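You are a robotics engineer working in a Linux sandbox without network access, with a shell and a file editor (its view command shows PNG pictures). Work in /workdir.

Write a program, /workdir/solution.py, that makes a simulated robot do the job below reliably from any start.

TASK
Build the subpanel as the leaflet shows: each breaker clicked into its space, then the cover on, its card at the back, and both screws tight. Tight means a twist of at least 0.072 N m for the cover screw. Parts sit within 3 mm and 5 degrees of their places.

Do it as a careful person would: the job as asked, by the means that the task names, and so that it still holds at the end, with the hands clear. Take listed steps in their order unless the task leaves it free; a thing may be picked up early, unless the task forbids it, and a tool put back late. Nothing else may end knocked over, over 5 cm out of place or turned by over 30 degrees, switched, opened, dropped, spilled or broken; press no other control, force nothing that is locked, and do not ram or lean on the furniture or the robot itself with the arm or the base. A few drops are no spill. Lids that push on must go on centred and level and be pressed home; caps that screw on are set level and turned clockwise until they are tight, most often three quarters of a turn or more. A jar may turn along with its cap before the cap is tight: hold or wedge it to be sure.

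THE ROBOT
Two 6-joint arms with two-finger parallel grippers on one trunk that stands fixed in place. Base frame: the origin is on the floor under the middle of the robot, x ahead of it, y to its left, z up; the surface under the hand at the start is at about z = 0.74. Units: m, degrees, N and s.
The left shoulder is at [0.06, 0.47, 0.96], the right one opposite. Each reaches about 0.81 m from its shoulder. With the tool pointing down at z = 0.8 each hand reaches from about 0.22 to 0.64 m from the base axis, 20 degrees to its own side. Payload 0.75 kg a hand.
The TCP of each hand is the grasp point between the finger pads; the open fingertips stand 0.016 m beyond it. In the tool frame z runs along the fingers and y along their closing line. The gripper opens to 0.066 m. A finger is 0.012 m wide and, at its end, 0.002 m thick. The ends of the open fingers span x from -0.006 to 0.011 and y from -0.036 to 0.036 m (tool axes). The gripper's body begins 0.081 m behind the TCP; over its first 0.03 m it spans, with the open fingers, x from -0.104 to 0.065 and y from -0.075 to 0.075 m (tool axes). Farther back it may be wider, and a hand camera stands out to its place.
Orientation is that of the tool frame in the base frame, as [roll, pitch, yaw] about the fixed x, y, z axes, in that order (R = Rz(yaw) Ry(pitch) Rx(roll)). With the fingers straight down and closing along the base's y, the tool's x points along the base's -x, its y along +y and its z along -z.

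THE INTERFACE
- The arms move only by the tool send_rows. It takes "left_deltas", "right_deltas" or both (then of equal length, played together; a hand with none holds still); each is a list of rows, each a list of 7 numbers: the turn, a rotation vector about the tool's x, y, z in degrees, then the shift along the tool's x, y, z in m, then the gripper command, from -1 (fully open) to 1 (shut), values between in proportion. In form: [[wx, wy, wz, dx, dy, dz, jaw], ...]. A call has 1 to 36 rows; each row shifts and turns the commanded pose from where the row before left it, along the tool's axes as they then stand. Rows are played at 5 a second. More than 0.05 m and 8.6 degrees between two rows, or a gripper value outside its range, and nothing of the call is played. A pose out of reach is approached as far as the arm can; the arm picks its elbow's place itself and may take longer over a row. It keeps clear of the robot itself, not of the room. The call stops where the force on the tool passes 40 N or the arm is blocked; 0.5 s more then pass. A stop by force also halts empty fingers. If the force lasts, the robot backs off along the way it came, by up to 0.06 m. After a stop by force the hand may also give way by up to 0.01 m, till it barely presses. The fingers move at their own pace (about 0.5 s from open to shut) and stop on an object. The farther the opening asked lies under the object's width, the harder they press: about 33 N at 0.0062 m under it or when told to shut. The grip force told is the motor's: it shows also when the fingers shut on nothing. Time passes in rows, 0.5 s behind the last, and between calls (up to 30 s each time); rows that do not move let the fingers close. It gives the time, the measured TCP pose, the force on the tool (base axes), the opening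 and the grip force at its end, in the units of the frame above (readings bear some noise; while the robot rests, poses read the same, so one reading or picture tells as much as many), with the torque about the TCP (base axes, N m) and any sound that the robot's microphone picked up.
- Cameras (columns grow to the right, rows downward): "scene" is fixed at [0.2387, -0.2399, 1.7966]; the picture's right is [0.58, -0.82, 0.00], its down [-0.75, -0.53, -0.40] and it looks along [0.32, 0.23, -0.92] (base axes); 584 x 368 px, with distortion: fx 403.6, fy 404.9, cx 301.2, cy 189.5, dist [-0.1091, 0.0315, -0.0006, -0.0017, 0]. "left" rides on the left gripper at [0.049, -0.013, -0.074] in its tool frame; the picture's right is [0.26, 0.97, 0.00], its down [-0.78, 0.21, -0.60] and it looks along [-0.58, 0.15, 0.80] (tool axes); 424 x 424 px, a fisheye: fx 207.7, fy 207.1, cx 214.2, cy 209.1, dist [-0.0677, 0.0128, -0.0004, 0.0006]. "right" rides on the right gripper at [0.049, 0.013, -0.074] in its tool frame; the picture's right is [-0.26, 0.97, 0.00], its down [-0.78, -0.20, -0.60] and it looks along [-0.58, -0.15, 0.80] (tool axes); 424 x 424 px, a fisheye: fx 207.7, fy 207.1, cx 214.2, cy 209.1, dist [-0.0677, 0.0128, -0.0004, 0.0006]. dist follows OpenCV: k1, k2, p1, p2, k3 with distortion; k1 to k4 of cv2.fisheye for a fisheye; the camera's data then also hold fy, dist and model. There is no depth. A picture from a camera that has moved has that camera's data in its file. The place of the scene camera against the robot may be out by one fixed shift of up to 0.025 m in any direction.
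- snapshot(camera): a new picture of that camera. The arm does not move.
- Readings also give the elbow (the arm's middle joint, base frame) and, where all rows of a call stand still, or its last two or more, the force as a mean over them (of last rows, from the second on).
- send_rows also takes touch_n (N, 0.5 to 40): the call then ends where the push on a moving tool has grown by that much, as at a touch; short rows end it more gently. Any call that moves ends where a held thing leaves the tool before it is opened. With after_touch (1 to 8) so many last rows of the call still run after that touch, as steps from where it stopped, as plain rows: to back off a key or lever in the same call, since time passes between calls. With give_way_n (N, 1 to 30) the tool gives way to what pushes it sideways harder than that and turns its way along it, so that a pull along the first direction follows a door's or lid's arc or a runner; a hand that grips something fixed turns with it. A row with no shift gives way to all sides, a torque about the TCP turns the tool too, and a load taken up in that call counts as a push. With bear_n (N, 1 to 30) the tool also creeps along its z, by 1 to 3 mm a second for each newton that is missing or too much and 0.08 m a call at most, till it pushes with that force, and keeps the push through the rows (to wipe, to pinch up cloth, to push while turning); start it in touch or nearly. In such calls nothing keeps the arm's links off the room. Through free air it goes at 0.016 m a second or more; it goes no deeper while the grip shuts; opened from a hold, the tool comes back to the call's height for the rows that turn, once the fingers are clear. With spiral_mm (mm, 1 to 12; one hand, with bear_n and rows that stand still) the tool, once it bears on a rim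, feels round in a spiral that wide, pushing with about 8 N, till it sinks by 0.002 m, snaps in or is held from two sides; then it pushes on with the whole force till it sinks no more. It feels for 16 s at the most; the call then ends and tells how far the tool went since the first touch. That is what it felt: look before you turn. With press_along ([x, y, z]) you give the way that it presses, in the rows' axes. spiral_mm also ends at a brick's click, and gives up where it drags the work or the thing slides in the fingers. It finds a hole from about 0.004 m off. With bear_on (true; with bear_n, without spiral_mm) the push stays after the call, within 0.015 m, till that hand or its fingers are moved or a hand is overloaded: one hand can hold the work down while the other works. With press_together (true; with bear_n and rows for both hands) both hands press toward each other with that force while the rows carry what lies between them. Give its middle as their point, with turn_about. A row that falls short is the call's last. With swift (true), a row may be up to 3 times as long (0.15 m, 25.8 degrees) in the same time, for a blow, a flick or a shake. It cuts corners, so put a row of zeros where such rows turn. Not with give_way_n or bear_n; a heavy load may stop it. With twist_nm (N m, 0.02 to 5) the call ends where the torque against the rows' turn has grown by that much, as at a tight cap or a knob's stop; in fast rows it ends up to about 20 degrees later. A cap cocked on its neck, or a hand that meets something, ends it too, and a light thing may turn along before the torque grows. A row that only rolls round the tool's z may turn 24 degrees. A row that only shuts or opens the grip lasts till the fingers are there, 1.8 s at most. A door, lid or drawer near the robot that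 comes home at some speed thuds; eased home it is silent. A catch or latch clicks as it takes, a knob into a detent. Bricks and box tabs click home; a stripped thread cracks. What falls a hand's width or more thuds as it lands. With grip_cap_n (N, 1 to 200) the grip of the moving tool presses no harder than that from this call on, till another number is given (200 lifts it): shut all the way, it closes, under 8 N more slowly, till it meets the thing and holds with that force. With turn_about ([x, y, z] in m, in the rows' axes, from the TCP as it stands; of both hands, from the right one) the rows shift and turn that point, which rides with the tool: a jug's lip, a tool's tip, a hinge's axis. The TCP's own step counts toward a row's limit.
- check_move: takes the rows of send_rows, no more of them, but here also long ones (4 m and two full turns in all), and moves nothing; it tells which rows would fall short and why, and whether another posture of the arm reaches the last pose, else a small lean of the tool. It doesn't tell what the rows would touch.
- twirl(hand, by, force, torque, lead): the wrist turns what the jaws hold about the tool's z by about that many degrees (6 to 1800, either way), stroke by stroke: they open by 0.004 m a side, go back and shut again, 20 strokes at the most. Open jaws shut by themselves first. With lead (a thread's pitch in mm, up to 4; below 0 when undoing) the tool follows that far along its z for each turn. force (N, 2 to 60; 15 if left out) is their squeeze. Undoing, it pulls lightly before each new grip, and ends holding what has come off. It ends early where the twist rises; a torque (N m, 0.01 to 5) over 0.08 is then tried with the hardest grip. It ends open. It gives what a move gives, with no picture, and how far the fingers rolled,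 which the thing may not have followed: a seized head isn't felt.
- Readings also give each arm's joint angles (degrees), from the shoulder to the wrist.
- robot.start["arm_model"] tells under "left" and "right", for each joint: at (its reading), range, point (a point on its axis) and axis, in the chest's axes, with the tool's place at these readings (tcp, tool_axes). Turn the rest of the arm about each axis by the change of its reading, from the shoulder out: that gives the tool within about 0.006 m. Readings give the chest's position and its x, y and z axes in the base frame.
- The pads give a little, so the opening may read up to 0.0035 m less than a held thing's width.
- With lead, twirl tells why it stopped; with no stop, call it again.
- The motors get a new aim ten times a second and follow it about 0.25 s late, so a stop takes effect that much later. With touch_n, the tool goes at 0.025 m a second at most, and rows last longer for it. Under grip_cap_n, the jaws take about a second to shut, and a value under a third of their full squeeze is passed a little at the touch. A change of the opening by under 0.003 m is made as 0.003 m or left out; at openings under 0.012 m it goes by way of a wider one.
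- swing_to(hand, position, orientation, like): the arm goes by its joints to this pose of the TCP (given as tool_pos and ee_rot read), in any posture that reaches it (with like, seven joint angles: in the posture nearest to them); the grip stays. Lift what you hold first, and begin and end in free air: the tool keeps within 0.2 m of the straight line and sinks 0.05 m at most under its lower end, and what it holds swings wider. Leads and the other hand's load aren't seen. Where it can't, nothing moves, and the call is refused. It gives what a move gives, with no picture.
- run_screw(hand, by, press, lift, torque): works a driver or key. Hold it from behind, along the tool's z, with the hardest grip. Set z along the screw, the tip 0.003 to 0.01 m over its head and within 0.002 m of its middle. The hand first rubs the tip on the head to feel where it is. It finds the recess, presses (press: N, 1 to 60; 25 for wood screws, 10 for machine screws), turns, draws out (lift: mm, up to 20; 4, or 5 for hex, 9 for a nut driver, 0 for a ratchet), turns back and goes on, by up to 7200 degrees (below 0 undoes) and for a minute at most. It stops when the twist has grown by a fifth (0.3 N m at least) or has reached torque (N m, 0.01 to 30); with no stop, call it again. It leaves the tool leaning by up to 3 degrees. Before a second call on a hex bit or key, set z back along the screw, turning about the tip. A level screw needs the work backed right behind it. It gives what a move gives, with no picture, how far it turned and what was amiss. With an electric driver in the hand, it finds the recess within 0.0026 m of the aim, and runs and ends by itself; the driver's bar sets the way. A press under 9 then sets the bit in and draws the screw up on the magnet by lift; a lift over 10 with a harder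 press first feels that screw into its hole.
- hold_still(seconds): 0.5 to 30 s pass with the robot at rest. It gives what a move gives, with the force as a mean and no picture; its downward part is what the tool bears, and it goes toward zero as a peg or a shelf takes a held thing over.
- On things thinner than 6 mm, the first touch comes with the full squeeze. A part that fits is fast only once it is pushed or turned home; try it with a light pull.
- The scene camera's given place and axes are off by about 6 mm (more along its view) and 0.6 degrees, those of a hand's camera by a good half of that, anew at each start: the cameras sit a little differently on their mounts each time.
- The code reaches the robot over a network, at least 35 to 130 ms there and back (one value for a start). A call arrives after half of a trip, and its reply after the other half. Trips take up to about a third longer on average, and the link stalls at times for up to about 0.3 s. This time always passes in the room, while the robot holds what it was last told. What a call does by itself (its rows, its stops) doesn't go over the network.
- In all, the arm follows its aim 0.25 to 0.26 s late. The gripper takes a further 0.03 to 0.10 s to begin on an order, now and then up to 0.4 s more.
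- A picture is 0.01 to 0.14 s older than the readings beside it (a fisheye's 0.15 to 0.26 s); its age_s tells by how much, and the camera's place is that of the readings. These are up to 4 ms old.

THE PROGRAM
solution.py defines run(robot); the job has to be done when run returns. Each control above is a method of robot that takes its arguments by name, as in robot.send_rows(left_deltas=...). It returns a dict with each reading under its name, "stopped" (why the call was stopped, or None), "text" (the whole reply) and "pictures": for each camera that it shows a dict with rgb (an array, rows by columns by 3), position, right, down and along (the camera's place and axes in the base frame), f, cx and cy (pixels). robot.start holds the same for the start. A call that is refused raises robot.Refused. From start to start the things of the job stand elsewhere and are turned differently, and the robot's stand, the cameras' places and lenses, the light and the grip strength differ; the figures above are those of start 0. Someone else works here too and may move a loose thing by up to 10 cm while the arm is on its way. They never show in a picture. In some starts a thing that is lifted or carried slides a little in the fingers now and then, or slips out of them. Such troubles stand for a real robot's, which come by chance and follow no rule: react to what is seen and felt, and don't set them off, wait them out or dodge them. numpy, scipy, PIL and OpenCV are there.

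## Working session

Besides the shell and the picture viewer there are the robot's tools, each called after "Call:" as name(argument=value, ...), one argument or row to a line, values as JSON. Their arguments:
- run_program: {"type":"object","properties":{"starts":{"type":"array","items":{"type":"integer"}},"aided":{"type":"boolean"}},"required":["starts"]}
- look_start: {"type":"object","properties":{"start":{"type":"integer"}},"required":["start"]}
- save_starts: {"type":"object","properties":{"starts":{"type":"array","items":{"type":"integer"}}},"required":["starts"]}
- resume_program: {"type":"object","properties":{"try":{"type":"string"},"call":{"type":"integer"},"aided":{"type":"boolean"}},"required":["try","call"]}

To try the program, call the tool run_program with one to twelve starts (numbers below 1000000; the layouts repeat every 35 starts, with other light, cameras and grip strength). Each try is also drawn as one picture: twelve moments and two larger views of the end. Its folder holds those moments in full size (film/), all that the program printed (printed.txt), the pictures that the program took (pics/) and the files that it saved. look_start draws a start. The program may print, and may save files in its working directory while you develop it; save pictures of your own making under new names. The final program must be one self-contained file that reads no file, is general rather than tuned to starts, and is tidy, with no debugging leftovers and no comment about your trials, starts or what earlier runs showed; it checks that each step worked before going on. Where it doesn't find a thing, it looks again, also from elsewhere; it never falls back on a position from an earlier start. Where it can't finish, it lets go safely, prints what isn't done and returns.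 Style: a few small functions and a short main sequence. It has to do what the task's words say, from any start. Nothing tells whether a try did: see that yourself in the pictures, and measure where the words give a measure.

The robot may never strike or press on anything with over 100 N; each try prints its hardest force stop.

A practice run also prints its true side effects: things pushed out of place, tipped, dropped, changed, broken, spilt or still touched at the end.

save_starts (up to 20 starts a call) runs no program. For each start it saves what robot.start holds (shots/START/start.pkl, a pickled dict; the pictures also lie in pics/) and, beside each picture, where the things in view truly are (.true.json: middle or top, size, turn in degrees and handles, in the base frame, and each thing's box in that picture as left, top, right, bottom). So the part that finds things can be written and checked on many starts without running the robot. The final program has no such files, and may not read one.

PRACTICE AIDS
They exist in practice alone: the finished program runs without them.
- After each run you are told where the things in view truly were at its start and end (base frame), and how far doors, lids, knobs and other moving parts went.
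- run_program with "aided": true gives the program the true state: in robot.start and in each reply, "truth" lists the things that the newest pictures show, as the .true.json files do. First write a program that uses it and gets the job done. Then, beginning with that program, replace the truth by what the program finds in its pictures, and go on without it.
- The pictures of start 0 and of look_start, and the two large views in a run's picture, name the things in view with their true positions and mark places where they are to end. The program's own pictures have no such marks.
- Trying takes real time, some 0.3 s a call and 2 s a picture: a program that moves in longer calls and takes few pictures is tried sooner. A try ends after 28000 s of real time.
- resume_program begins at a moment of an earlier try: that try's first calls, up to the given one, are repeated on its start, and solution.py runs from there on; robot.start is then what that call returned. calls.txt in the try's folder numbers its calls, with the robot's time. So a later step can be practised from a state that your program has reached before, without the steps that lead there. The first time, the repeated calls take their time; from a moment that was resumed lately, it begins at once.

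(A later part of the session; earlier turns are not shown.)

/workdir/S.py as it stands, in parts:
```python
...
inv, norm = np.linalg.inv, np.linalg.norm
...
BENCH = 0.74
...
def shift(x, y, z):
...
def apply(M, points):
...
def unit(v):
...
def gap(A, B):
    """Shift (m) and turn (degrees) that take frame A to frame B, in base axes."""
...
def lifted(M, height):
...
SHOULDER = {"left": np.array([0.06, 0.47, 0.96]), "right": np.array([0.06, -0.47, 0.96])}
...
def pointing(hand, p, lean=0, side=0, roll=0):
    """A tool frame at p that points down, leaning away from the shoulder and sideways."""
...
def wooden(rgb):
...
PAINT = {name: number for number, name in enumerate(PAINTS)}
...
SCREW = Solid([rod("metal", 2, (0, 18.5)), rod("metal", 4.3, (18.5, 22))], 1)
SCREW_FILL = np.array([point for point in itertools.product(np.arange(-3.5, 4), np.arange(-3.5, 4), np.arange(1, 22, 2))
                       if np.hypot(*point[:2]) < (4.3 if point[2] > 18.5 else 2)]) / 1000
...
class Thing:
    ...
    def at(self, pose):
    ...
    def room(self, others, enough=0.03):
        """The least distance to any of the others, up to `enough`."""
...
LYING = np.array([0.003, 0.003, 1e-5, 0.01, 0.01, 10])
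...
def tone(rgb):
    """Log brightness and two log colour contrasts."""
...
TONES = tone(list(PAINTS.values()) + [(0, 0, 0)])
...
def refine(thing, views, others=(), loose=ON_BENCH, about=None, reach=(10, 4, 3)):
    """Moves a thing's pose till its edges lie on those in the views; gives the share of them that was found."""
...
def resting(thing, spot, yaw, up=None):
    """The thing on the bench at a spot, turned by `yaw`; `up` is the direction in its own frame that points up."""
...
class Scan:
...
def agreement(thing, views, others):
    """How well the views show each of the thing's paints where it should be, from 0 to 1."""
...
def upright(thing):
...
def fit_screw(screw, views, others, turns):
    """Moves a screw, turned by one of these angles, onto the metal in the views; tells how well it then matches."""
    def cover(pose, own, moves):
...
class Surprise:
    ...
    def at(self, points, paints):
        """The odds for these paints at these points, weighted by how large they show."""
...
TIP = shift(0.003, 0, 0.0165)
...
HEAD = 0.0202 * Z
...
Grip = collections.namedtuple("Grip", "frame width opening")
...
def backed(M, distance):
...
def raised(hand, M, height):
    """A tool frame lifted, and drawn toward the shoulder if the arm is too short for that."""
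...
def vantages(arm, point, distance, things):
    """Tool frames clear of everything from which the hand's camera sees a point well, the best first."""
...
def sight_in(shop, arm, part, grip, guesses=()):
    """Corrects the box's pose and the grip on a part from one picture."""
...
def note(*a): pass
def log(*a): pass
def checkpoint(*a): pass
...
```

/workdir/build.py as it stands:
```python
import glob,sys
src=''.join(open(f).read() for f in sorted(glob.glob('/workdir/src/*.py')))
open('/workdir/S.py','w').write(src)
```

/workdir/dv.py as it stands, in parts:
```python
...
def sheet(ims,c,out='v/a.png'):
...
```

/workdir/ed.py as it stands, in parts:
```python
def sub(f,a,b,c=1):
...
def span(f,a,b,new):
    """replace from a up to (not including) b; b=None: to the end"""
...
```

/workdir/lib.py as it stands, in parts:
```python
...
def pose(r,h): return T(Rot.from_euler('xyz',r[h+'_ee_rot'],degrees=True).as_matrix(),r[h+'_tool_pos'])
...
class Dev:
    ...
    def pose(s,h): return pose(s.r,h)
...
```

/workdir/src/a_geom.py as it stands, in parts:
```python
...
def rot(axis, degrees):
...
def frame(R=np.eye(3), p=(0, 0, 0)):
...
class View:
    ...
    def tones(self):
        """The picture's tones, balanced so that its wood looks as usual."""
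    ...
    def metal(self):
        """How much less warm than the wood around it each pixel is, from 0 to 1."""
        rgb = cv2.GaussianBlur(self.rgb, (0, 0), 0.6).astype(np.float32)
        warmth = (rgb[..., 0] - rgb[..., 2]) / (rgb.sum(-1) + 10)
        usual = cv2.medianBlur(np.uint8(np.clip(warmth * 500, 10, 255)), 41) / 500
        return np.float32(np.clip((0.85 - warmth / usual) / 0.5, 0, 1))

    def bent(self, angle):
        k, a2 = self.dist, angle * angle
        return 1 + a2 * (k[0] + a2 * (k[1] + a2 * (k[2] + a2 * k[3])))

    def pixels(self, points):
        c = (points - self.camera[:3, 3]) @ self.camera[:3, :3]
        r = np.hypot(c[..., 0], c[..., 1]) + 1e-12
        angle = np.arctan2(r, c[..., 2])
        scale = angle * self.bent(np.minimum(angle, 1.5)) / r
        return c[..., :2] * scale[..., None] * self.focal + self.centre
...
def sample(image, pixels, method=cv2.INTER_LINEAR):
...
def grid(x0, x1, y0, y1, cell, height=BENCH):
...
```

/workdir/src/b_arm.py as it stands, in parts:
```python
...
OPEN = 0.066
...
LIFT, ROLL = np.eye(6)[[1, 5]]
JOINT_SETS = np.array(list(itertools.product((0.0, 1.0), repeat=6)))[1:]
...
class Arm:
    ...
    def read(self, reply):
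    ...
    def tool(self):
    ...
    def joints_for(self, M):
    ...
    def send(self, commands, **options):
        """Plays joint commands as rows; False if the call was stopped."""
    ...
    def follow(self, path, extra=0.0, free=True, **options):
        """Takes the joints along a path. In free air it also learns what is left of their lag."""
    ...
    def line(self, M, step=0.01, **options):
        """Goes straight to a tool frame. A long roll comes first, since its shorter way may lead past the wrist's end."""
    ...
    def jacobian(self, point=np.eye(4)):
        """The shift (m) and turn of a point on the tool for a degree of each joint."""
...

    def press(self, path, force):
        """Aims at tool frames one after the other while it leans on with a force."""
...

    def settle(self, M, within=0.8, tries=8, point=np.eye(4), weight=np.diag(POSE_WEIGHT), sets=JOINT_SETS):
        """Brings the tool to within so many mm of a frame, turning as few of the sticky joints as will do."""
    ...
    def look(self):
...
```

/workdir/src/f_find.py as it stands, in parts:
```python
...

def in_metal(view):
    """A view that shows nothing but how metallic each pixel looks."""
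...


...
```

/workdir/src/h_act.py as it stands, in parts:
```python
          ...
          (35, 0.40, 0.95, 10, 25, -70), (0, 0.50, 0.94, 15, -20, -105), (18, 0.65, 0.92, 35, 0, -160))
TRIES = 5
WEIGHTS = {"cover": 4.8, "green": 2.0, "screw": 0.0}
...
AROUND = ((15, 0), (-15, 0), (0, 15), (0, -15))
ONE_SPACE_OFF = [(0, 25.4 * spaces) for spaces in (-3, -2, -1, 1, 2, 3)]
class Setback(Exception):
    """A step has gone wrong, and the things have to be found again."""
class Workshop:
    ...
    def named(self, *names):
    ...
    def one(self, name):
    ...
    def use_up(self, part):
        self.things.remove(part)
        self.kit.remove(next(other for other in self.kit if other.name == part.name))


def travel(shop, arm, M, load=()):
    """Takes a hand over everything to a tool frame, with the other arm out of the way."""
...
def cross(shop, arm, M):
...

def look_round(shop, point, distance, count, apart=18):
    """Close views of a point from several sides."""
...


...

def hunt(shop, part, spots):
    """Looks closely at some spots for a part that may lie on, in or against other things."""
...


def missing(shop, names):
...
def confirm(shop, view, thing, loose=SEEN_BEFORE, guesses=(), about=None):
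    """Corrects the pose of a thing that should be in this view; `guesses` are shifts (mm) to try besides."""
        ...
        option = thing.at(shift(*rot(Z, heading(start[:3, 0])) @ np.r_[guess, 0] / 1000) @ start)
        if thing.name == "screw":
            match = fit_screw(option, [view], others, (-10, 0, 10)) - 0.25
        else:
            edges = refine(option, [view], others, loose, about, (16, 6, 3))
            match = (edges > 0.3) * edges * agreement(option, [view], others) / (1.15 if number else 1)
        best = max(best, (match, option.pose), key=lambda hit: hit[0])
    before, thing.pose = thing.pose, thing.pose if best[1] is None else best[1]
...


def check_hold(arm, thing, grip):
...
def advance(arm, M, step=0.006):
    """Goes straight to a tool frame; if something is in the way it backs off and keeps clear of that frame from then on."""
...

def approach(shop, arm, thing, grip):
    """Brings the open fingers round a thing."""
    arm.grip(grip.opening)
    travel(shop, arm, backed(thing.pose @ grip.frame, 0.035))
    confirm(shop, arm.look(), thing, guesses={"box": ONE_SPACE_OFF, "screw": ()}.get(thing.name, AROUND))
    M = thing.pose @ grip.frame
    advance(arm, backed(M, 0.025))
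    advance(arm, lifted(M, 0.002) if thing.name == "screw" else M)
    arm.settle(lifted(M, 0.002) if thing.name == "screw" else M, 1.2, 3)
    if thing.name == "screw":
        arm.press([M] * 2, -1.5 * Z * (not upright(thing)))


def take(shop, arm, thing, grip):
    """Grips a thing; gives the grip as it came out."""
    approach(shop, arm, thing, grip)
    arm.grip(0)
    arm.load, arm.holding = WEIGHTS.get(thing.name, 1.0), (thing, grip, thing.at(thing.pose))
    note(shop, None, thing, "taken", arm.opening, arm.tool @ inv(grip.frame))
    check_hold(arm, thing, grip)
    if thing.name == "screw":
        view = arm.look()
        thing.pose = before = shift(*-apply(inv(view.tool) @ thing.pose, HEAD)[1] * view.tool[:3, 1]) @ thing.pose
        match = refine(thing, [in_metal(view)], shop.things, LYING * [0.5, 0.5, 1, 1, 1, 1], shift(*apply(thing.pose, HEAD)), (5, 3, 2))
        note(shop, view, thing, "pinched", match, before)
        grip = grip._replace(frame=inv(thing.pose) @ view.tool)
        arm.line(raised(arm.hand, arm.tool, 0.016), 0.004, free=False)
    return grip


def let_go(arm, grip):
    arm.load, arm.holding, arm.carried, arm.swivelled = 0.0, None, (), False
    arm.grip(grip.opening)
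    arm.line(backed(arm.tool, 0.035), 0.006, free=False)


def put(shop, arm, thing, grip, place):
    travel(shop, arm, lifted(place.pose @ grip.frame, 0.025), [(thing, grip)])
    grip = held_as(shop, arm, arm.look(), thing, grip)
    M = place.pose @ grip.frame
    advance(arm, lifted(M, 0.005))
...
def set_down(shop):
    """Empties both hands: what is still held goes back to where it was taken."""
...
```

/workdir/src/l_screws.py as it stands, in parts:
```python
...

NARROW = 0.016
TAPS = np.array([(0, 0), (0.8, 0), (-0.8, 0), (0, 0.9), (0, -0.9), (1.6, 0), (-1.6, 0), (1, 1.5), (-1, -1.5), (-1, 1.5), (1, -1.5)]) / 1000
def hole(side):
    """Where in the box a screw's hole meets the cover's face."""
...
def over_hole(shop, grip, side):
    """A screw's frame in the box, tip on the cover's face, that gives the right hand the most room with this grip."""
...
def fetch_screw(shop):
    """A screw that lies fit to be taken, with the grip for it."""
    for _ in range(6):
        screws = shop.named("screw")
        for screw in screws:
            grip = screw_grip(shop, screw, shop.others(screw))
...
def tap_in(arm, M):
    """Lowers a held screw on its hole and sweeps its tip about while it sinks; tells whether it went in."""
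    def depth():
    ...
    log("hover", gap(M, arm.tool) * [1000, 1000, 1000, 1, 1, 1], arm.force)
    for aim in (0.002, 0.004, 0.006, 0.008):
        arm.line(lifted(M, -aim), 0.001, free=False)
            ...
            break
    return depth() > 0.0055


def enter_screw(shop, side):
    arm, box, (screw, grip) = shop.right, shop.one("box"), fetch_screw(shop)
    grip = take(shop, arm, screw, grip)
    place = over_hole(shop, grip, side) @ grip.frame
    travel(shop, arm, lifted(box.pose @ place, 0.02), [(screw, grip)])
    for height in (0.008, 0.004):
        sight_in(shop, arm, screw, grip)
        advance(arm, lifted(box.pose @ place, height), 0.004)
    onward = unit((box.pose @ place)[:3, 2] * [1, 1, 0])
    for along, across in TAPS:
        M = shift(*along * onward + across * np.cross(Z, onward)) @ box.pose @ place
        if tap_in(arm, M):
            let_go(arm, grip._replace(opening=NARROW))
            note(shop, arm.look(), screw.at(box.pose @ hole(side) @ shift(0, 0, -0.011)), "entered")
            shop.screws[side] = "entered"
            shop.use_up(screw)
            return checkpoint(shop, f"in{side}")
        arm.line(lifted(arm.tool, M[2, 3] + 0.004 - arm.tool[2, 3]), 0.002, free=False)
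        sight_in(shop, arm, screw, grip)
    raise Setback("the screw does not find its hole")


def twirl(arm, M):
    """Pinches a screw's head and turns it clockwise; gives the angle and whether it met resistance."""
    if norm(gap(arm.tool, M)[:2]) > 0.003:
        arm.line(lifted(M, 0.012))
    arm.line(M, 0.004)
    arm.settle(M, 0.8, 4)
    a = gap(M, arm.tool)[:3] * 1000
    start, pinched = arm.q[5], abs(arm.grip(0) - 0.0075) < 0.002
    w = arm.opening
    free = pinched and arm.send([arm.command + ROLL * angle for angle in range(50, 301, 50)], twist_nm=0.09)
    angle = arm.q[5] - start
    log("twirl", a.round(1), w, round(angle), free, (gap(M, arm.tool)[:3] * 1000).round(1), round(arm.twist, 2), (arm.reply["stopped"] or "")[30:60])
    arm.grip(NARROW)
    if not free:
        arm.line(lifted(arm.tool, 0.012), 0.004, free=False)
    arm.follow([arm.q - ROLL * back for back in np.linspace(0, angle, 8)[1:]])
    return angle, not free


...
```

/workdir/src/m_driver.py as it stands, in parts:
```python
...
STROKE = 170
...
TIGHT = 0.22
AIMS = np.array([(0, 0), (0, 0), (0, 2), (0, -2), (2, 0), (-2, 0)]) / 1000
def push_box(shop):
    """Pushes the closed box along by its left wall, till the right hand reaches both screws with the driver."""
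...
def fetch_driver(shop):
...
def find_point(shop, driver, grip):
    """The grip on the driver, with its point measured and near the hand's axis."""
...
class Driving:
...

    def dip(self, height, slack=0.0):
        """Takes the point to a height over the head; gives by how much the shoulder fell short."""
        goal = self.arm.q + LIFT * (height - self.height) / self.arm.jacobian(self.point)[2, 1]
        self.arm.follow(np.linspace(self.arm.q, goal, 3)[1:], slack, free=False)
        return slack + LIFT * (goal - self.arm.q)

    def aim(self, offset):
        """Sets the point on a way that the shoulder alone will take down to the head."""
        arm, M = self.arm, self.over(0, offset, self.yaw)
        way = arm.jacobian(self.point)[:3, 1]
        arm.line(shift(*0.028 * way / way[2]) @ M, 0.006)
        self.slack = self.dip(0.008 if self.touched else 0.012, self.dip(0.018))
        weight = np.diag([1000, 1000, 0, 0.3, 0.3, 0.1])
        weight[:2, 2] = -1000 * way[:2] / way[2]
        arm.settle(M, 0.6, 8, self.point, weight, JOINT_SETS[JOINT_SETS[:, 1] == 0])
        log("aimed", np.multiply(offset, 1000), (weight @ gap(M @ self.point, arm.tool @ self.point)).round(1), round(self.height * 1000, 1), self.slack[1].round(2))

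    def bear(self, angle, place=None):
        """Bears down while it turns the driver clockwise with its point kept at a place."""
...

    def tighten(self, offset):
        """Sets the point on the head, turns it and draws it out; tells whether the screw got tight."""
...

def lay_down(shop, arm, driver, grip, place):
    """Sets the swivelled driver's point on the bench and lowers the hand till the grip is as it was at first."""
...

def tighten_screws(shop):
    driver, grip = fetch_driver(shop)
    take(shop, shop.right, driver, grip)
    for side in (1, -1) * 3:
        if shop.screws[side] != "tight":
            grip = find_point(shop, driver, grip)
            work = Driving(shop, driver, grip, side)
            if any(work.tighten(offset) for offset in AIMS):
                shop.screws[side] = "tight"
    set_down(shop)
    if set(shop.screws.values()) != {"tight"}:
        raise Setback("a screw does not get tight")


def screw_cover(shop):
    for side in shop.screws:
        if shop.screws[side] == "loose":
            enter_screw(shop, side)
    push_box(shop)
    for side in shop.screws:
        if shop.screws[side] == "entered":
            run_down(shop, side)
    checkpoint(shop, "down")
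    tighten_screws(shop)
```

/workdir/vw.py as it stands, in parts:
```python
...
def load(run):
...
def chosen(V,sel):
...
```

```bash
cd /workdir && cat ed.py && grep -n "def wooden" -A6 src/*.py && cat > e1.py <<'EOF'
from ed import *
sub('src/b_arm.py','''    def press(self, path, force):''','''    def dip(self, way, slack=0.0, point=np.eye(4)):
        """Raises or lowers a point on the tool with the shoulder alone; gives by how much that joint fell short."""
        goal = self.q + LIFT * way / self.jacobian(point)[2, 1]
        self.follow(np.linspace(self.q, goal, 3)[1:], slack, free=False)
        return slack + LIFT * (goal - self.q)

    def above(self, M, height, point=np.eye(4)):
        """The tool frame at some height from which the shoulder alone leads down to M."""
        way = self.jacobian(point)[:3, 1]
        return shift(*height * way / way[2]) @ M

    def press(self, path, force):''')
span('src/m_driver.py','    def dip(self, height, slack=0.0):','    def bear(self, angle','''    def dip(self, height, slack=0.0):
        return self.arm.dip(height - self.height, slack, self.point)

    def aim(self, offset):
        """Sets the point on a way that the shoulder alone will take down to the head."""
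        arm, M = self.arm, self.over(0, offset, self.yaw)
        weight = np.diag([1000, 1000, 0, 0.3, 0.3, 0.1])
        weight[:2, 2] = -1000 * arm.above(np.eye(4), 1, self.point)[:2, 3]
        for _ in range(3):
            arm.line(arm.above(M, 0.028, self.point), 0.006)
            self.slack = self.dip(0.008 if self.touched else 0.012, self.dip(0.018))
            arm.settle(M, 0.6, 8, self.point, weight, JOINT_SETS[JOINT_SETS[:, 1] == 0])
            log("aimed", np.multiply(offset, 1000), (weight @ gap(M @ self.point, arm.tool @ self.point)).round(1), round(self.height * 1000, 1), self.slack[1].round(2))
            if norm(weight[:2] @ gap(M @ self.point, arm.tool @ self.point)) < 1.1:
                break

''')
span('src/m_driver.py','    def tighten(self, offset):','def lay_down','''    def touch(self):
        """Lowers the point till it stays put, and takes that for the height of the head."""
        heights = [1, 1, 1, self.height]
        while len(heights) < 20 and -0.012 < heights[-1] < heights[-4] - 0.001:
            if heights[-1] > max(0.005, heights[-2] - 0.001):
                self.slack = self.slack + 0.12 * LIFT
            self.bear(0)
            heights.append(self.height)
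        log("  set", (np.array(heights[3:]) * 1000).round(1), (((self.arm.tool @ self.point)[:2, 3] - self.head[:2, 3]) * 1000).round(1), self.arm.force)
        self.head, self.touched = lifted(self.head, max(self.height, 0) if self.touched else self.height), True

    def tighten(self, offset):
        """Sets the point on the head, turns it and draws it out; tells whether the screw got tight."""
        self.aim(offset)
        self.touch()
        arm, twists, T = self.arm, [0, 0], []
        start, place = arm.q[5], (arm.tool @ self.point)[:2, 3]
        while len(twists) < 30 and arm.q[5] - start < STROKE + 40 * (twists[-1] > 0.08) and min(twists[-2:]) < TIGHT:
            self.bear(25 if twists[-1] < 0.08 else 5, place)
            twists.append(arm.twist)
            T.append(f"{arm.q[5] - start:.0f}:{arm.twist:.2f}/{self.height * 1000:.1f}")
        for _ in range(5):
            if arm.twist > 0.09:
                self.bear(-2.5, place)
        log("  turn", *T, "unwound", round(arm.q[5] - start), round(arm.twist, 2), arm.opening, arm.force, (((arm.tool @ self.point)[:2, 3] - place) * 1000).round(1))
        self.dip(0.02)
        return min(twists[-2:]) > TIGHT


''')
span('src/m_driver.py','def tighten_screws','zzzz','') if False else None
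s=open('src/m_driver.py').read()
s=s[:s.index('def tighten_screws')]+'''def tighten_screws(shop):
    driver, grip = fetch_driver(shop)
    take(shop, shop.right, driver, grip)
    for side in (1, -1) * 3:
        if shop.screws[side] != "tight":
            grip = find_point(shop, driver, grip)
            work = Driving(shop, driver, grip, side)
            if any(work.tighten(offset) for offset in AIMS):
                shop.screws[side] = "tight"
    set_down(shop)
    for side in shop.screws:
        if shop.screws[side] != "tight":
            shop.screws[side] = "loose"
            shop.kit.append(Thing("screw", SCREW, np.eye(4)))
    if "loose" in shop.screws.values():
        raise Setback("a screw does not get tight")


def screw_cover(shop):
    push_box(shop)
    for side in shop.screws:
        if shop.screws[side] == "loose":
            put_screw_in(shop, side)
            checkpoint(shop, f"in{side}")
    tighten_screws(shop)
'''
open('src/m_driver.py','w').write(s)

s=open('src/l_screws.py').read()
s=s[:s.index('def enter_screw')]+'''def enter_screw(shop, side):
    arm, box, (screw, planned) = shop.right, shop.one("box"), fetch_screw(shop)
    grip = take(shop, arm, screw, planned)
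    check_hold(arm, screw, planned)
    place = over_hole(shop, grip, side) @ grip.frame
    travel(shop, arm, lifted(box.pose @ place, 0.02), [(screw, grip)])
    for height in (0.009, 0.005):
        sight_in(shop, arm, screw, grip)
        advance(arm, lifted(box.pose @ place, height), 0.004)
    onward = unit((box.pose @ place)[:3, 2] * [1, 1, 0])
    for along, across in TAPS:
        M = shift(*along * onward + across * np.cross(Z, onward)) @ box.pose @ place
        if tap_in(arm, M):
            let_go(arm, grip._replace(opening=NARROW + 0.002))
            note(shop, arm.look(), screw.at(box.pose @ hole(side) @ shift(0, 0, -0.011)), "entered")
            return shop.things.remove(screw)
        arm.line(lifted(arm.tool, M[2, 3] + 0.005 - arm.tool[2, 3]), 0.002, free=False)
        sight_in(shop, arm, screw, grip)
    raise Setback("the screw does not find its hole")


def twirl(arm, M):
    """Comes down on a screw's head, turns it clockwise and goes back; gives the angle, None if no head was felt."""
    arm.settle(arm.above(M, arm.tool[2, 3] - M[2, 3]), 1.0, 3)
    arm.dip(M[2, 3] - arm.tool[2, 3])
    arm.settle(M, 0.8, 4)
    a = gap(M, arm.tool)[:3] * 1000
    start, angle, slack = arm.q[5], None, 0.0
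    if abs(arm.grip(0) - 0.0075) < 0.002:
        arm.send([arm.command + ROLL * step for step in range(50, 301, 50)], twist_nm=0.09)
        angle = arm.q[5] - start
    log("twirl", a.round(1), arm.opening, angle and round(angle), (gap(M, arm.tool)[:3] * 1000).round(1), round(arm.twist, 2), (arm.reply["stopped"] or "")[30:60])
    arm.grip(NARROW)
    for _ in range(4):
        if arm.tool[2, 3] < M[2, 3] + 0.006:
            slack = arm.dip(M[2, 3] + 0.009 - arm.tool[2, 3], slack)
    arm.follow([arm.q + ROLL * back for back in np.linspace(0, arm.joints_for(M)[5] - arm.q[5], 8)[1:]])
    return angle


def run_down(shop, side):
    """Runs a screw down with the fingertips till its head meets the cover; tells whether there was one in the hole."""
    arm, box, turned, stops, misses = shop.right, shop.one("box"), 0, 0, 0

    def over(height):
        return pointing(arm.hand, (box.pose @ hole(side))[:3, 3] + (TIP[2, 3] + height) * Z, roll=-150)
    arm.grip(NARROW)
    travel(shop, arm, over(0.03))
    confirm(shop, arm.look(), box)
    advance(arm, over(0.013))
    while turned < 2700 and stops < (2 if turned > 1900 else 4) and misses < 4:
        confirm(shop, arm.look(), box)
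        angle = twirl(arm, over(max(0.0013, 0.004 - PITCH * turned / 360 - 0.001 * misses)))
        if angle is None:
            misses += 1
        else:
            turned, stops = turned + angle, stops + (angle < 280)
    arm.line(over(0.04))
    note(shop, arm.look(), Thing("screw", SCREW, box.pose @ hole(side) @ shift(0, 0, -0.0185)), "run down", turned)
    return turned > 1000 or stops > 1


def put_screw_in(shop, side):
    """Gets a screw into one hole and down on the cover. One that is seen nowhere may stand in the hole already."""
    if not (missing(shop, ["screw"]) and run_down(shop, side)):
        enter_screw(shop, side)
        if not run_down(shop, side):
            raise Setback("the screw is not in its hole")
    shop.screws[side] = "down"
    shop.kit.remove(next(part for part in shop.kit if part.name == "screw"))
'''
open('src/l_screws.py','w').write(s)
sub('src/l_screws.py','NARROW = 0.016','NARROW = 0.014\nPITCH = 0.0008')
sub('src/l_screws.py','(0.002, 0.004, 0.006, 0.008):','(0.002, 0.004, 0.006, 0.008, 0.01):')
sub('src/l_screws.py','depth() > 0.0055','depth() > 0.0075')
sub('src/l_screws.py','''        screws = shop.named("screw")
''','''        screws = [screw for screw in shop.named("screw") if screw.lowest > BENCH + 0.03] or shop.named("screw")
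''')
sub('src/h_act.py','TRIES = 5','TRIES = 8')
span('src/h_act.py','def look_round','def hunt','''def look_round(shop, point, distance, count, apart=18, first=None):
    """Close views of a point from several sides, by the first or else the nearest hand that gets them."""
    views = []
    for arm in sorted(shop.arms, key=lambda arm: (arm is not first, norm(point - SHOULDER[arm.hand]))):
        for M in itertools.islice(vantages(arm, point, distance, shop.things), 40):
            toward = unit(point - (M @ arm.mount)[:3, 3])
            if len(views) < count and all(toward @ unit(point - view.camera[:3, 3]) < np.cos(np.radians(apart)) for view in views):
                arm.grip(OPEN)
                travel(shop, arm, M)
                views.append(arm.look())
        if len(views) > count / 2:
            break
    return views


def inspect(shop, screw, arm=None, turns=range(0, 360, 10)):
    """Looks closely at what may be a screw; tells whether it is one."""
    views, before = look_round(shop, screw.middle, 0.125, 3, first=arm), screw.pose
    match = fit_screw(screw, views, shop.things, [0] if upright(screw) else turns) if views else 0
    for view in views:
        note(shop, view, screw, "inspect", match, before)
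    return match > 0.35


''')
span('src/h_act.py','def approach','def let_go','''def approach(shop, arm, thing, grip):
    """Brings the open fingers round a thing."""
    arm.grip(grip.opening)
    travel(shop, arm, backed(thing.pose @ grip.frame, 0.035))
    if thing.name != "screw":
        confirm(shop, arm.look(), thing, guesses=ONE_SPACE_OFF if thing.name == "box" else AROUND)
    M = lifted(thing.pose @ grip.frame, 0.002 * (thing.name == "screw"))
    advance(arm, backed(M, 0.025))
    advance(arm, M)
    arm.settle(M, 1.2, 3)


def pinch_screw(shop, arm, screw, grip):
    """Picks up a screw right after a close look, since it hardly shows between the fingers; gives the grip."""
    if not inspect(shop, screw, arm, range(-20, 21, 10)):
        raise Setback("the screw is not where it was")
    approach(shop, arm, screw, grip)
    arm.press([screw.pose @ grip.frame] * 2, -1.5 * Z * (not upright(screw)))
    width = 0.0035 if arm.grip(0) < 0.005 else grip.width
    screw.pose = shift(*-apply(inv(arm.tool) @ screw.pose, HEAD)[1] * arm.tool[:3, 1]) @ screw.pose
    note(shop, arm.look(), screw, "pinched", arm.opening)
    grip = Grip(inv(screw.pose) @ arm.tool, width, grip.opening)
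    arm.line(raised(arm.hand, arm.tool, 0.016), 0.004, free=False)
    return grip


def take(shop, arm, thing, grip):
    """Grips a thing; gives the grip as it came out."""
    if thing.name == "screw":
        grip = pinch_screw(shop, arm, thing, grip)
    else:
        approach(shop, arm, thing, grip)
        arm.grip(0)
    arm.load, arm.holding = WEIGHTS.get(thing.name, 1.0), (thing, grip, thing.at(thing.pose))
    note(shop, None, thing, "taken", arm.opening, arm.tool @ inv(grip.frame))
    check_hold(arm, thing, grip)
    return grip


''')
sub('src/h_act.py','''        if thing.name == "screw":
            match = fit_screw(option, [view], others, (-10, 0, 10)) - 0.25
        else:
            edges = refine(option, [view], others, loose, about, (16, 6, 3))
            match = (edges > 0.3) * edges * agreement(option, [view], others) / (1.15 if number else 1)
''','''        edges = refine(option, [view], others, loose, about, (16, 6, 3))
        match = (edges > 0.3) * edges * agreement(option, [view], others) / (1.15 if number else 1)
''')
sub('src/h_act.py','''        self.kit.remove(next(other for other in self.kit if other.name == part.name))
''','''        self.kit.remove(next(other for other in self.kit if other.name == part.name))
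''')
EOF
python3 e1.py && python3 build.py && echo ok
```

```text
def sub(f,a,b,c=1):
    f='/workdir/src/'+f if '/' not in f and f[1]=='_' else f
    s=open(f).read(); assert s.count(a)>=1,(f,a); assert c==0 or s.count(a)==1,(f,a,s.count(a)); open(f,'w').write(s.replace(a,b))
def span(f,a,b,new):
    """replace from a up to (not including) b; b=None: to the end"""
    f='/workdir/src/'+f; s=open(f).read(); i=s.index(a); j=len(s) if b is None else s.index(b,i+1); open(f,'w').write(s[:i]+new+s[j:])
src/c_calib.py:7:def wooden(rgb):
src/c_calib.py-8-    r, g, b = np.moveaxis(cv2.GaussianBlur(rgb, (0, 0), 1.0).astype(np.float32) + 1, -1, 0)
src/c_calib.py-9-    return (r > 1.2 * b) & (g > 1.1 * b) & (r < 1.6 * g) & (r > 35)
src/c_calib.py-10-
src/c_calib.py-11-
src/c_calib.py-12-def grain(view, cell):
src/c_calib.py-13-    """The bench as this view shows it from above: fine contrast, and where that is bare wood."""Traceback (most recent call last):
  File "/workdir/e1.py", line 14, in <module>
    span('src/m_driver.py','    def dip(self, height, slack=0.0):','    def bear(self, angle','''    def dip(self, height, slack=0.0):
    ~~~~^^^^^^^^^^^^^^^^^^^^^^^^^^^^^^^^^^^^^^^^^^^^^^^^^^^^^^^^^^^^^^^^^^^^^^^^^^^^^^^^^^^^^^^^^^^^^^^^^^^^^^^^^^^^^^^^^^^^^^^^^^^^^^
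            return self.arm.dip(height - self.height, slack, self.point)
            ^^^^^^^^^^^^^^^^^^^^^^^^^^^^^^^^^^^^^^^^^^^^^^^^^^^^^^^^^^^^
    ...<13 lines>...
    
    
    ''')
    ^^^^
  File "/workdir/ed.py", line 6, in span
    f='/workdir/src/'+f; s=open(f).read(); i=s.index(a); j=len(s) if b is None else s.index(b,i+1); open(f,'w').write(s[:i]+new+s[j:])
                           ~~~~^^^
FileNotFoundError: [Errno 2] No such file or directory: '/workdir/src/src/m_driver.py'
```

```bash
cd /workdir && export OMP_NUM_THREADS=1 && python3 - <<'EOF'
s=open('e1.py').read()
i=s.index("sub('src/b_arm.py'");j=s.index("span('src/m_driver.py'")
s=s[:i]+s[j:]
s=s.replace("span('src/","span('")
open('e1.py','w').write(s)
EOF
python3 e1.py && cat > e2.py <<'EOF'
from ed import *
span('a_geom.py','''        """How much less warm''','    def bent','''        """How much each pixel stands out from those around it, from 0 to 1: as less warm on wood, else by its brightness."""
        rgb = cv2.GaussianBlur(self.rgb, (0, 0), 0.6)
        around, (red, _, blue) = cv2.medianBlur(rgb, 41), np.moveaxis(np.float32(rgb), -1, 0)
        warmth = (red - blue) / (rgb.sum(-1) + 10)
        usual = cv2.medianBlur(np.uint8(np.clip(warmth * 500, 10, 255)), 41) / 500
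        odd = abs(tone(rgb) - tone(around))[..., 0]
        return np.float32(np.clip(np.where(wooden(around), (0.85 - warmth / usual) / 0.5, (odd - 0.06) / 0.18), 0, 1))

''')
EOF
python3 e2.py && python3 build.py && cat > t_f.py <<'EOF'
from vw import *
import time
ims=[]
for a in '046_start41:173:191:203:209 046_start54:106:116:134 046_start55:138:156 046_start47:135:112:122:146 046_start64:137:160'.split():
    r,*n=a.split(':')
    for v in chosen(load(r),n):
        v.__dict__.pop('metal',0)
        box=[t for t in v.things if t.name=='box'][0];spot=v.things[0].pose[:3,3]*[1,1,0]+Z*(box.pose@hole(1))[2,3];t0=time.time();best=(-9,)
        for x,y in itertools.product((-.016,0,.016),repeat=2):
            s=resting(Thing('screw',SCREW,frame(rot(Y,82))),spot+[x,y,0],0);s.pose=lifted(s.pose,spot[2]-BENCH)
            m=fit_screw(s,[v],[box],range(0,360,15))
            if lifted and s.at(lifted(s.pose,.002)).room([box])>0: best=max(best,(m,s),key=lambda h:h[0])
        s=best[1];t=min(v.truth,key=lambda t:norm(t['centre']-spot));print(r,v.tag,round(best[0],2),t['name'],t['tilt'],((t['centre']-s.middle)*1e3).round(1),round(time.time()-t0,1))
        h=45;sc=3;u=np.clip(np.round(v.pixels(spot)).astype(int),h,423-h);im=cv2.resize(np.uint8(255*v.metal[u[1]-h:u[1]+h,u[0]-h:u[0]+h])[...,None].repeat(3,2),None,fx=sc,fy=sc)
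        for p in v.pixels(apply(s.pose,SCREW.points[::3])): cv2.circle(im,tuple(np.round((p-u+h+.5)*sc-.5).astype(int).tolist()),0,(0,255,0),-1)
        cv2.putText(im,v.tag,(3,14),0,.45,(255,255,0));ims.append(im)
sheet(ims,5)
EOF
rm -f v/a.png; python3 t_f.py
```

```text
046_start41 173 entered screw 0.92 cover screw 0 [-15.3  -7.1  -5.8] 1.0
046_start41 191 entered screw 0.72 cover screw 78 [-28.9  -8.3  -0.5] 0.9
046_start41 203 run down screw 0.84 cover screw 0 [ -4.3  -2.2 -11.9] 0.9
046_start41 209 run down screw 0.84 cover screw 77 [-7.5 -2.6 -0.9] 0.9
046_start54 106 entered screw 0.91 cover screw 0 [-24.8   5.2  -5.8] 1.0
046_start54 116 entered screw 0.75 cover screw 78 [-18.8 -12.1  -0.5] 1.0
046_start54 134 run down screw 0.88 double breaker 0 [  0.7 -38.  -24.8] 0.9
046_start55 138 entered screw 0.92 cover screw 78 [ 2.9 -1.2 -0.5] 0.9
046_start55 156 run down screw 0.88 cover screw 80 [  0.8 -11.1  -0.1] 1.0
046_start47 112 entered screw 0.9 cover screw 0 [-5.  -7.8 -5.7] 0.8
046_start47 122 entered screw 0.95 cover screw 0 [-23.9  -2.7  -5.5] 0.9
046_start47 135 run down screw 0.81 cover screw 0 [  0.7   2.3 -11.8] 0.9
046_start47 146 run down screw 0.92 cover screw 0 [ -4.6   7.7 -11.7] 1.0
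046_start64 137 entered screw 0.81 cover screw 0 [-28.8   6.2  -6.1] 0.9
046_start64 160 run down screw 0.74 cover screw 0 [ -7.8  16.5 -10.9] 0.9
```

View /workdir/v/a.png

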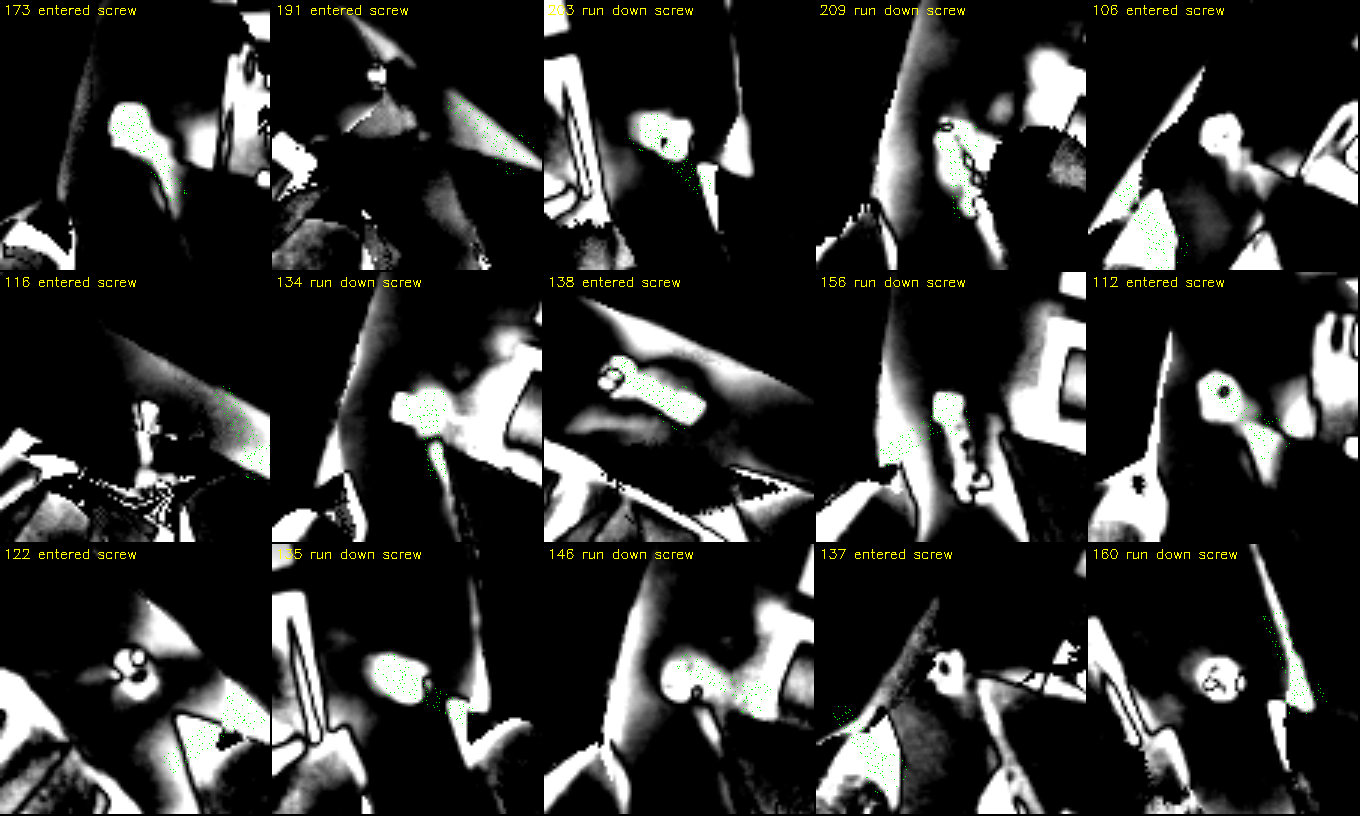

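```bash
cd /workdir && export OMP_NUM_THREADS=1 && cat > e2.py <<'EOF'
from ed import *
span('a_geom.py','''        """How much each pixel stands out''','    def bent','''        """How much less warm than the wood around it each pixel is, from 0 to 1."""
        rgb = cv2.GaussianBlur(self.rgb, (0, 0), 0.6).astype(np.float32)
        warmth = (rgb[..., 0] - rgb[..., 2]) / (rgb.sum(-1) + 10)
        usual = cv2.medianBlur(np.uint8(np.clip(warmth * 500, 10, 255)), 41) / 500
        return np.float32(np.clip((0.85 - warmth / usual) / 0.5, 0, 1))

    @functools.cached_property
    def specks(self):
        """How much each pixel belongs to something narrow and dark, glints included, from 0 to 1."""
        def disc(size):
            return cv2.getStructuringElement(cv2.MORPH_ELLIPSE, (size, size))
        matt = cv2.morphologyEx(cv2.GaussianBlur(self.tones[..., 0], (0, 0), 0.6), cv2.MORPH_OPEN, disc(5))
        return np.clip((cv2.morphologyEx(matt, cv2.MORPH_BLACKHAT, disc(19)) - 0.08) / 0.25, 0, 1) * self.clear

''')
span('f_find.py','def in_metal',None,'''def as_metal(view, share):
    """A view that shows nothing but metal on wood, mixed by a share for each pixel."""
    plain = copy.copy(view)
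    plain.tones = TONES[PAINT["wood"]] + share[..., None] * (TONES[PAINT["metal"]] - TONES[PAINT["wood"]])
    return plain


def fit_screw(screw, views, others, turns):
    """Moves a screw, turned by one of these angles, onto the metal in the views; tells how well it then matches."""
    on_cover = screw.lowest > BENCH + 0.03
    maps = [(view, view.specks if on_cover else view.metal) for view in views]

    def cover(pose, own, moves):
        return np.mean([sample(share, view.pixels(apply(pose, own) + moves)).mean(1) for view, share in maps], axis=0)
    ends = [] if upright(screw) else [np.array([0.003 * Y, -0.003 * Y, 0 * Y]) + z * Z for z in (-0.006, 0.029)]
    for span, yaws in ((0.003 if upright(screw) else 0.008, turns), (0.0012, range(-8, 9, 2))):
        moves, best = grid(*[-span, 1.01 * span] * 2, span / 6, 0).reshape(-1, 1, 3), (-1, None)
        for yaw in yaws:
            pose = shift(*screw.middle) @ frame(rot(Z, yaw)) @ shift(*-screw.middle) @ screw.pose
            share = cover(pose, SCREW_FILL, moves) - 0.5 * sum(cover(pose, end, moves) for end in ends)
            best = max(best, (share.max(), shift(*moves[share.argmax(), 0]) @ pose), key=lambda hit: hit[0])
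        screw.pose = best[1]
    if not on_cover:
        refine(screw, [as_metal(*pair) for pair in maps], others, LYING, reach=(3, 2))
    return best[0]
''')
EOF
python3 e2.py && python3 build.py && sed -i 's/v.metal\[/v.specks[/' t_f.py && rm -f v/a.png; python3 t_f.py
```

```text
046_start41 173 entered screw 0.51 cover screw 0 [-13.4   3.5  -5.8] 0.8
046_start41 191 entered screw 0.73 cover screw 78 [-4.5 -5.8 -0.5] 0.7
046_start41 203 run down screw 0.62 cover screw 0 [-11.7   2.7 -11.9] 0.8
046_start41 209 run down screw 0.55 cover screw 77 [-29.    3.5  -0.9] 0.8
046_start54 106 entered screw 0.55 cover screw 0 [ 6.7 -4.7 -5.8] 0.8
046_start54 116 entered screw 0.35 cover screw 78 [ 29.1 -24.5  -0.5] 0.8
046_start54 134 run down screw 0.64 double breaker 0 [ -6.8 -36.5 -24.8] 0.8
046_start55 138 entered screw 0.89 cover screw 78 [ 2.2 -1.2 -0.5] 0.8
046_start55 156 run down screw 0.53 cover screw 80 [ -8.4 -14.8  -0.1] 0.8
046_start47 112 entered screw 0.47 cover screw 0 [-2.4 -8.8 -5.7] 0.8
046_start47 122 entered screw 0.39 cover screw 0 [ 3.4 -2.7 -5.5] 0.8
046_start47 135 run down screw 0.57 cover screw 0 [ -4.7   3.5 -11.8] 0.8
046_start47 146 run down screw 0.43 cover screw 0 [-13.5  -2.7 -11.7] 0.8
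046_start64 137 entered screw 0.19 cover screw 0 [ 3.9 23.8 -6.1] 0.8
046_start64 160 run down screw 0.51 cover screw 0 [ -1.   -1.9 -10.9] 0.8
```

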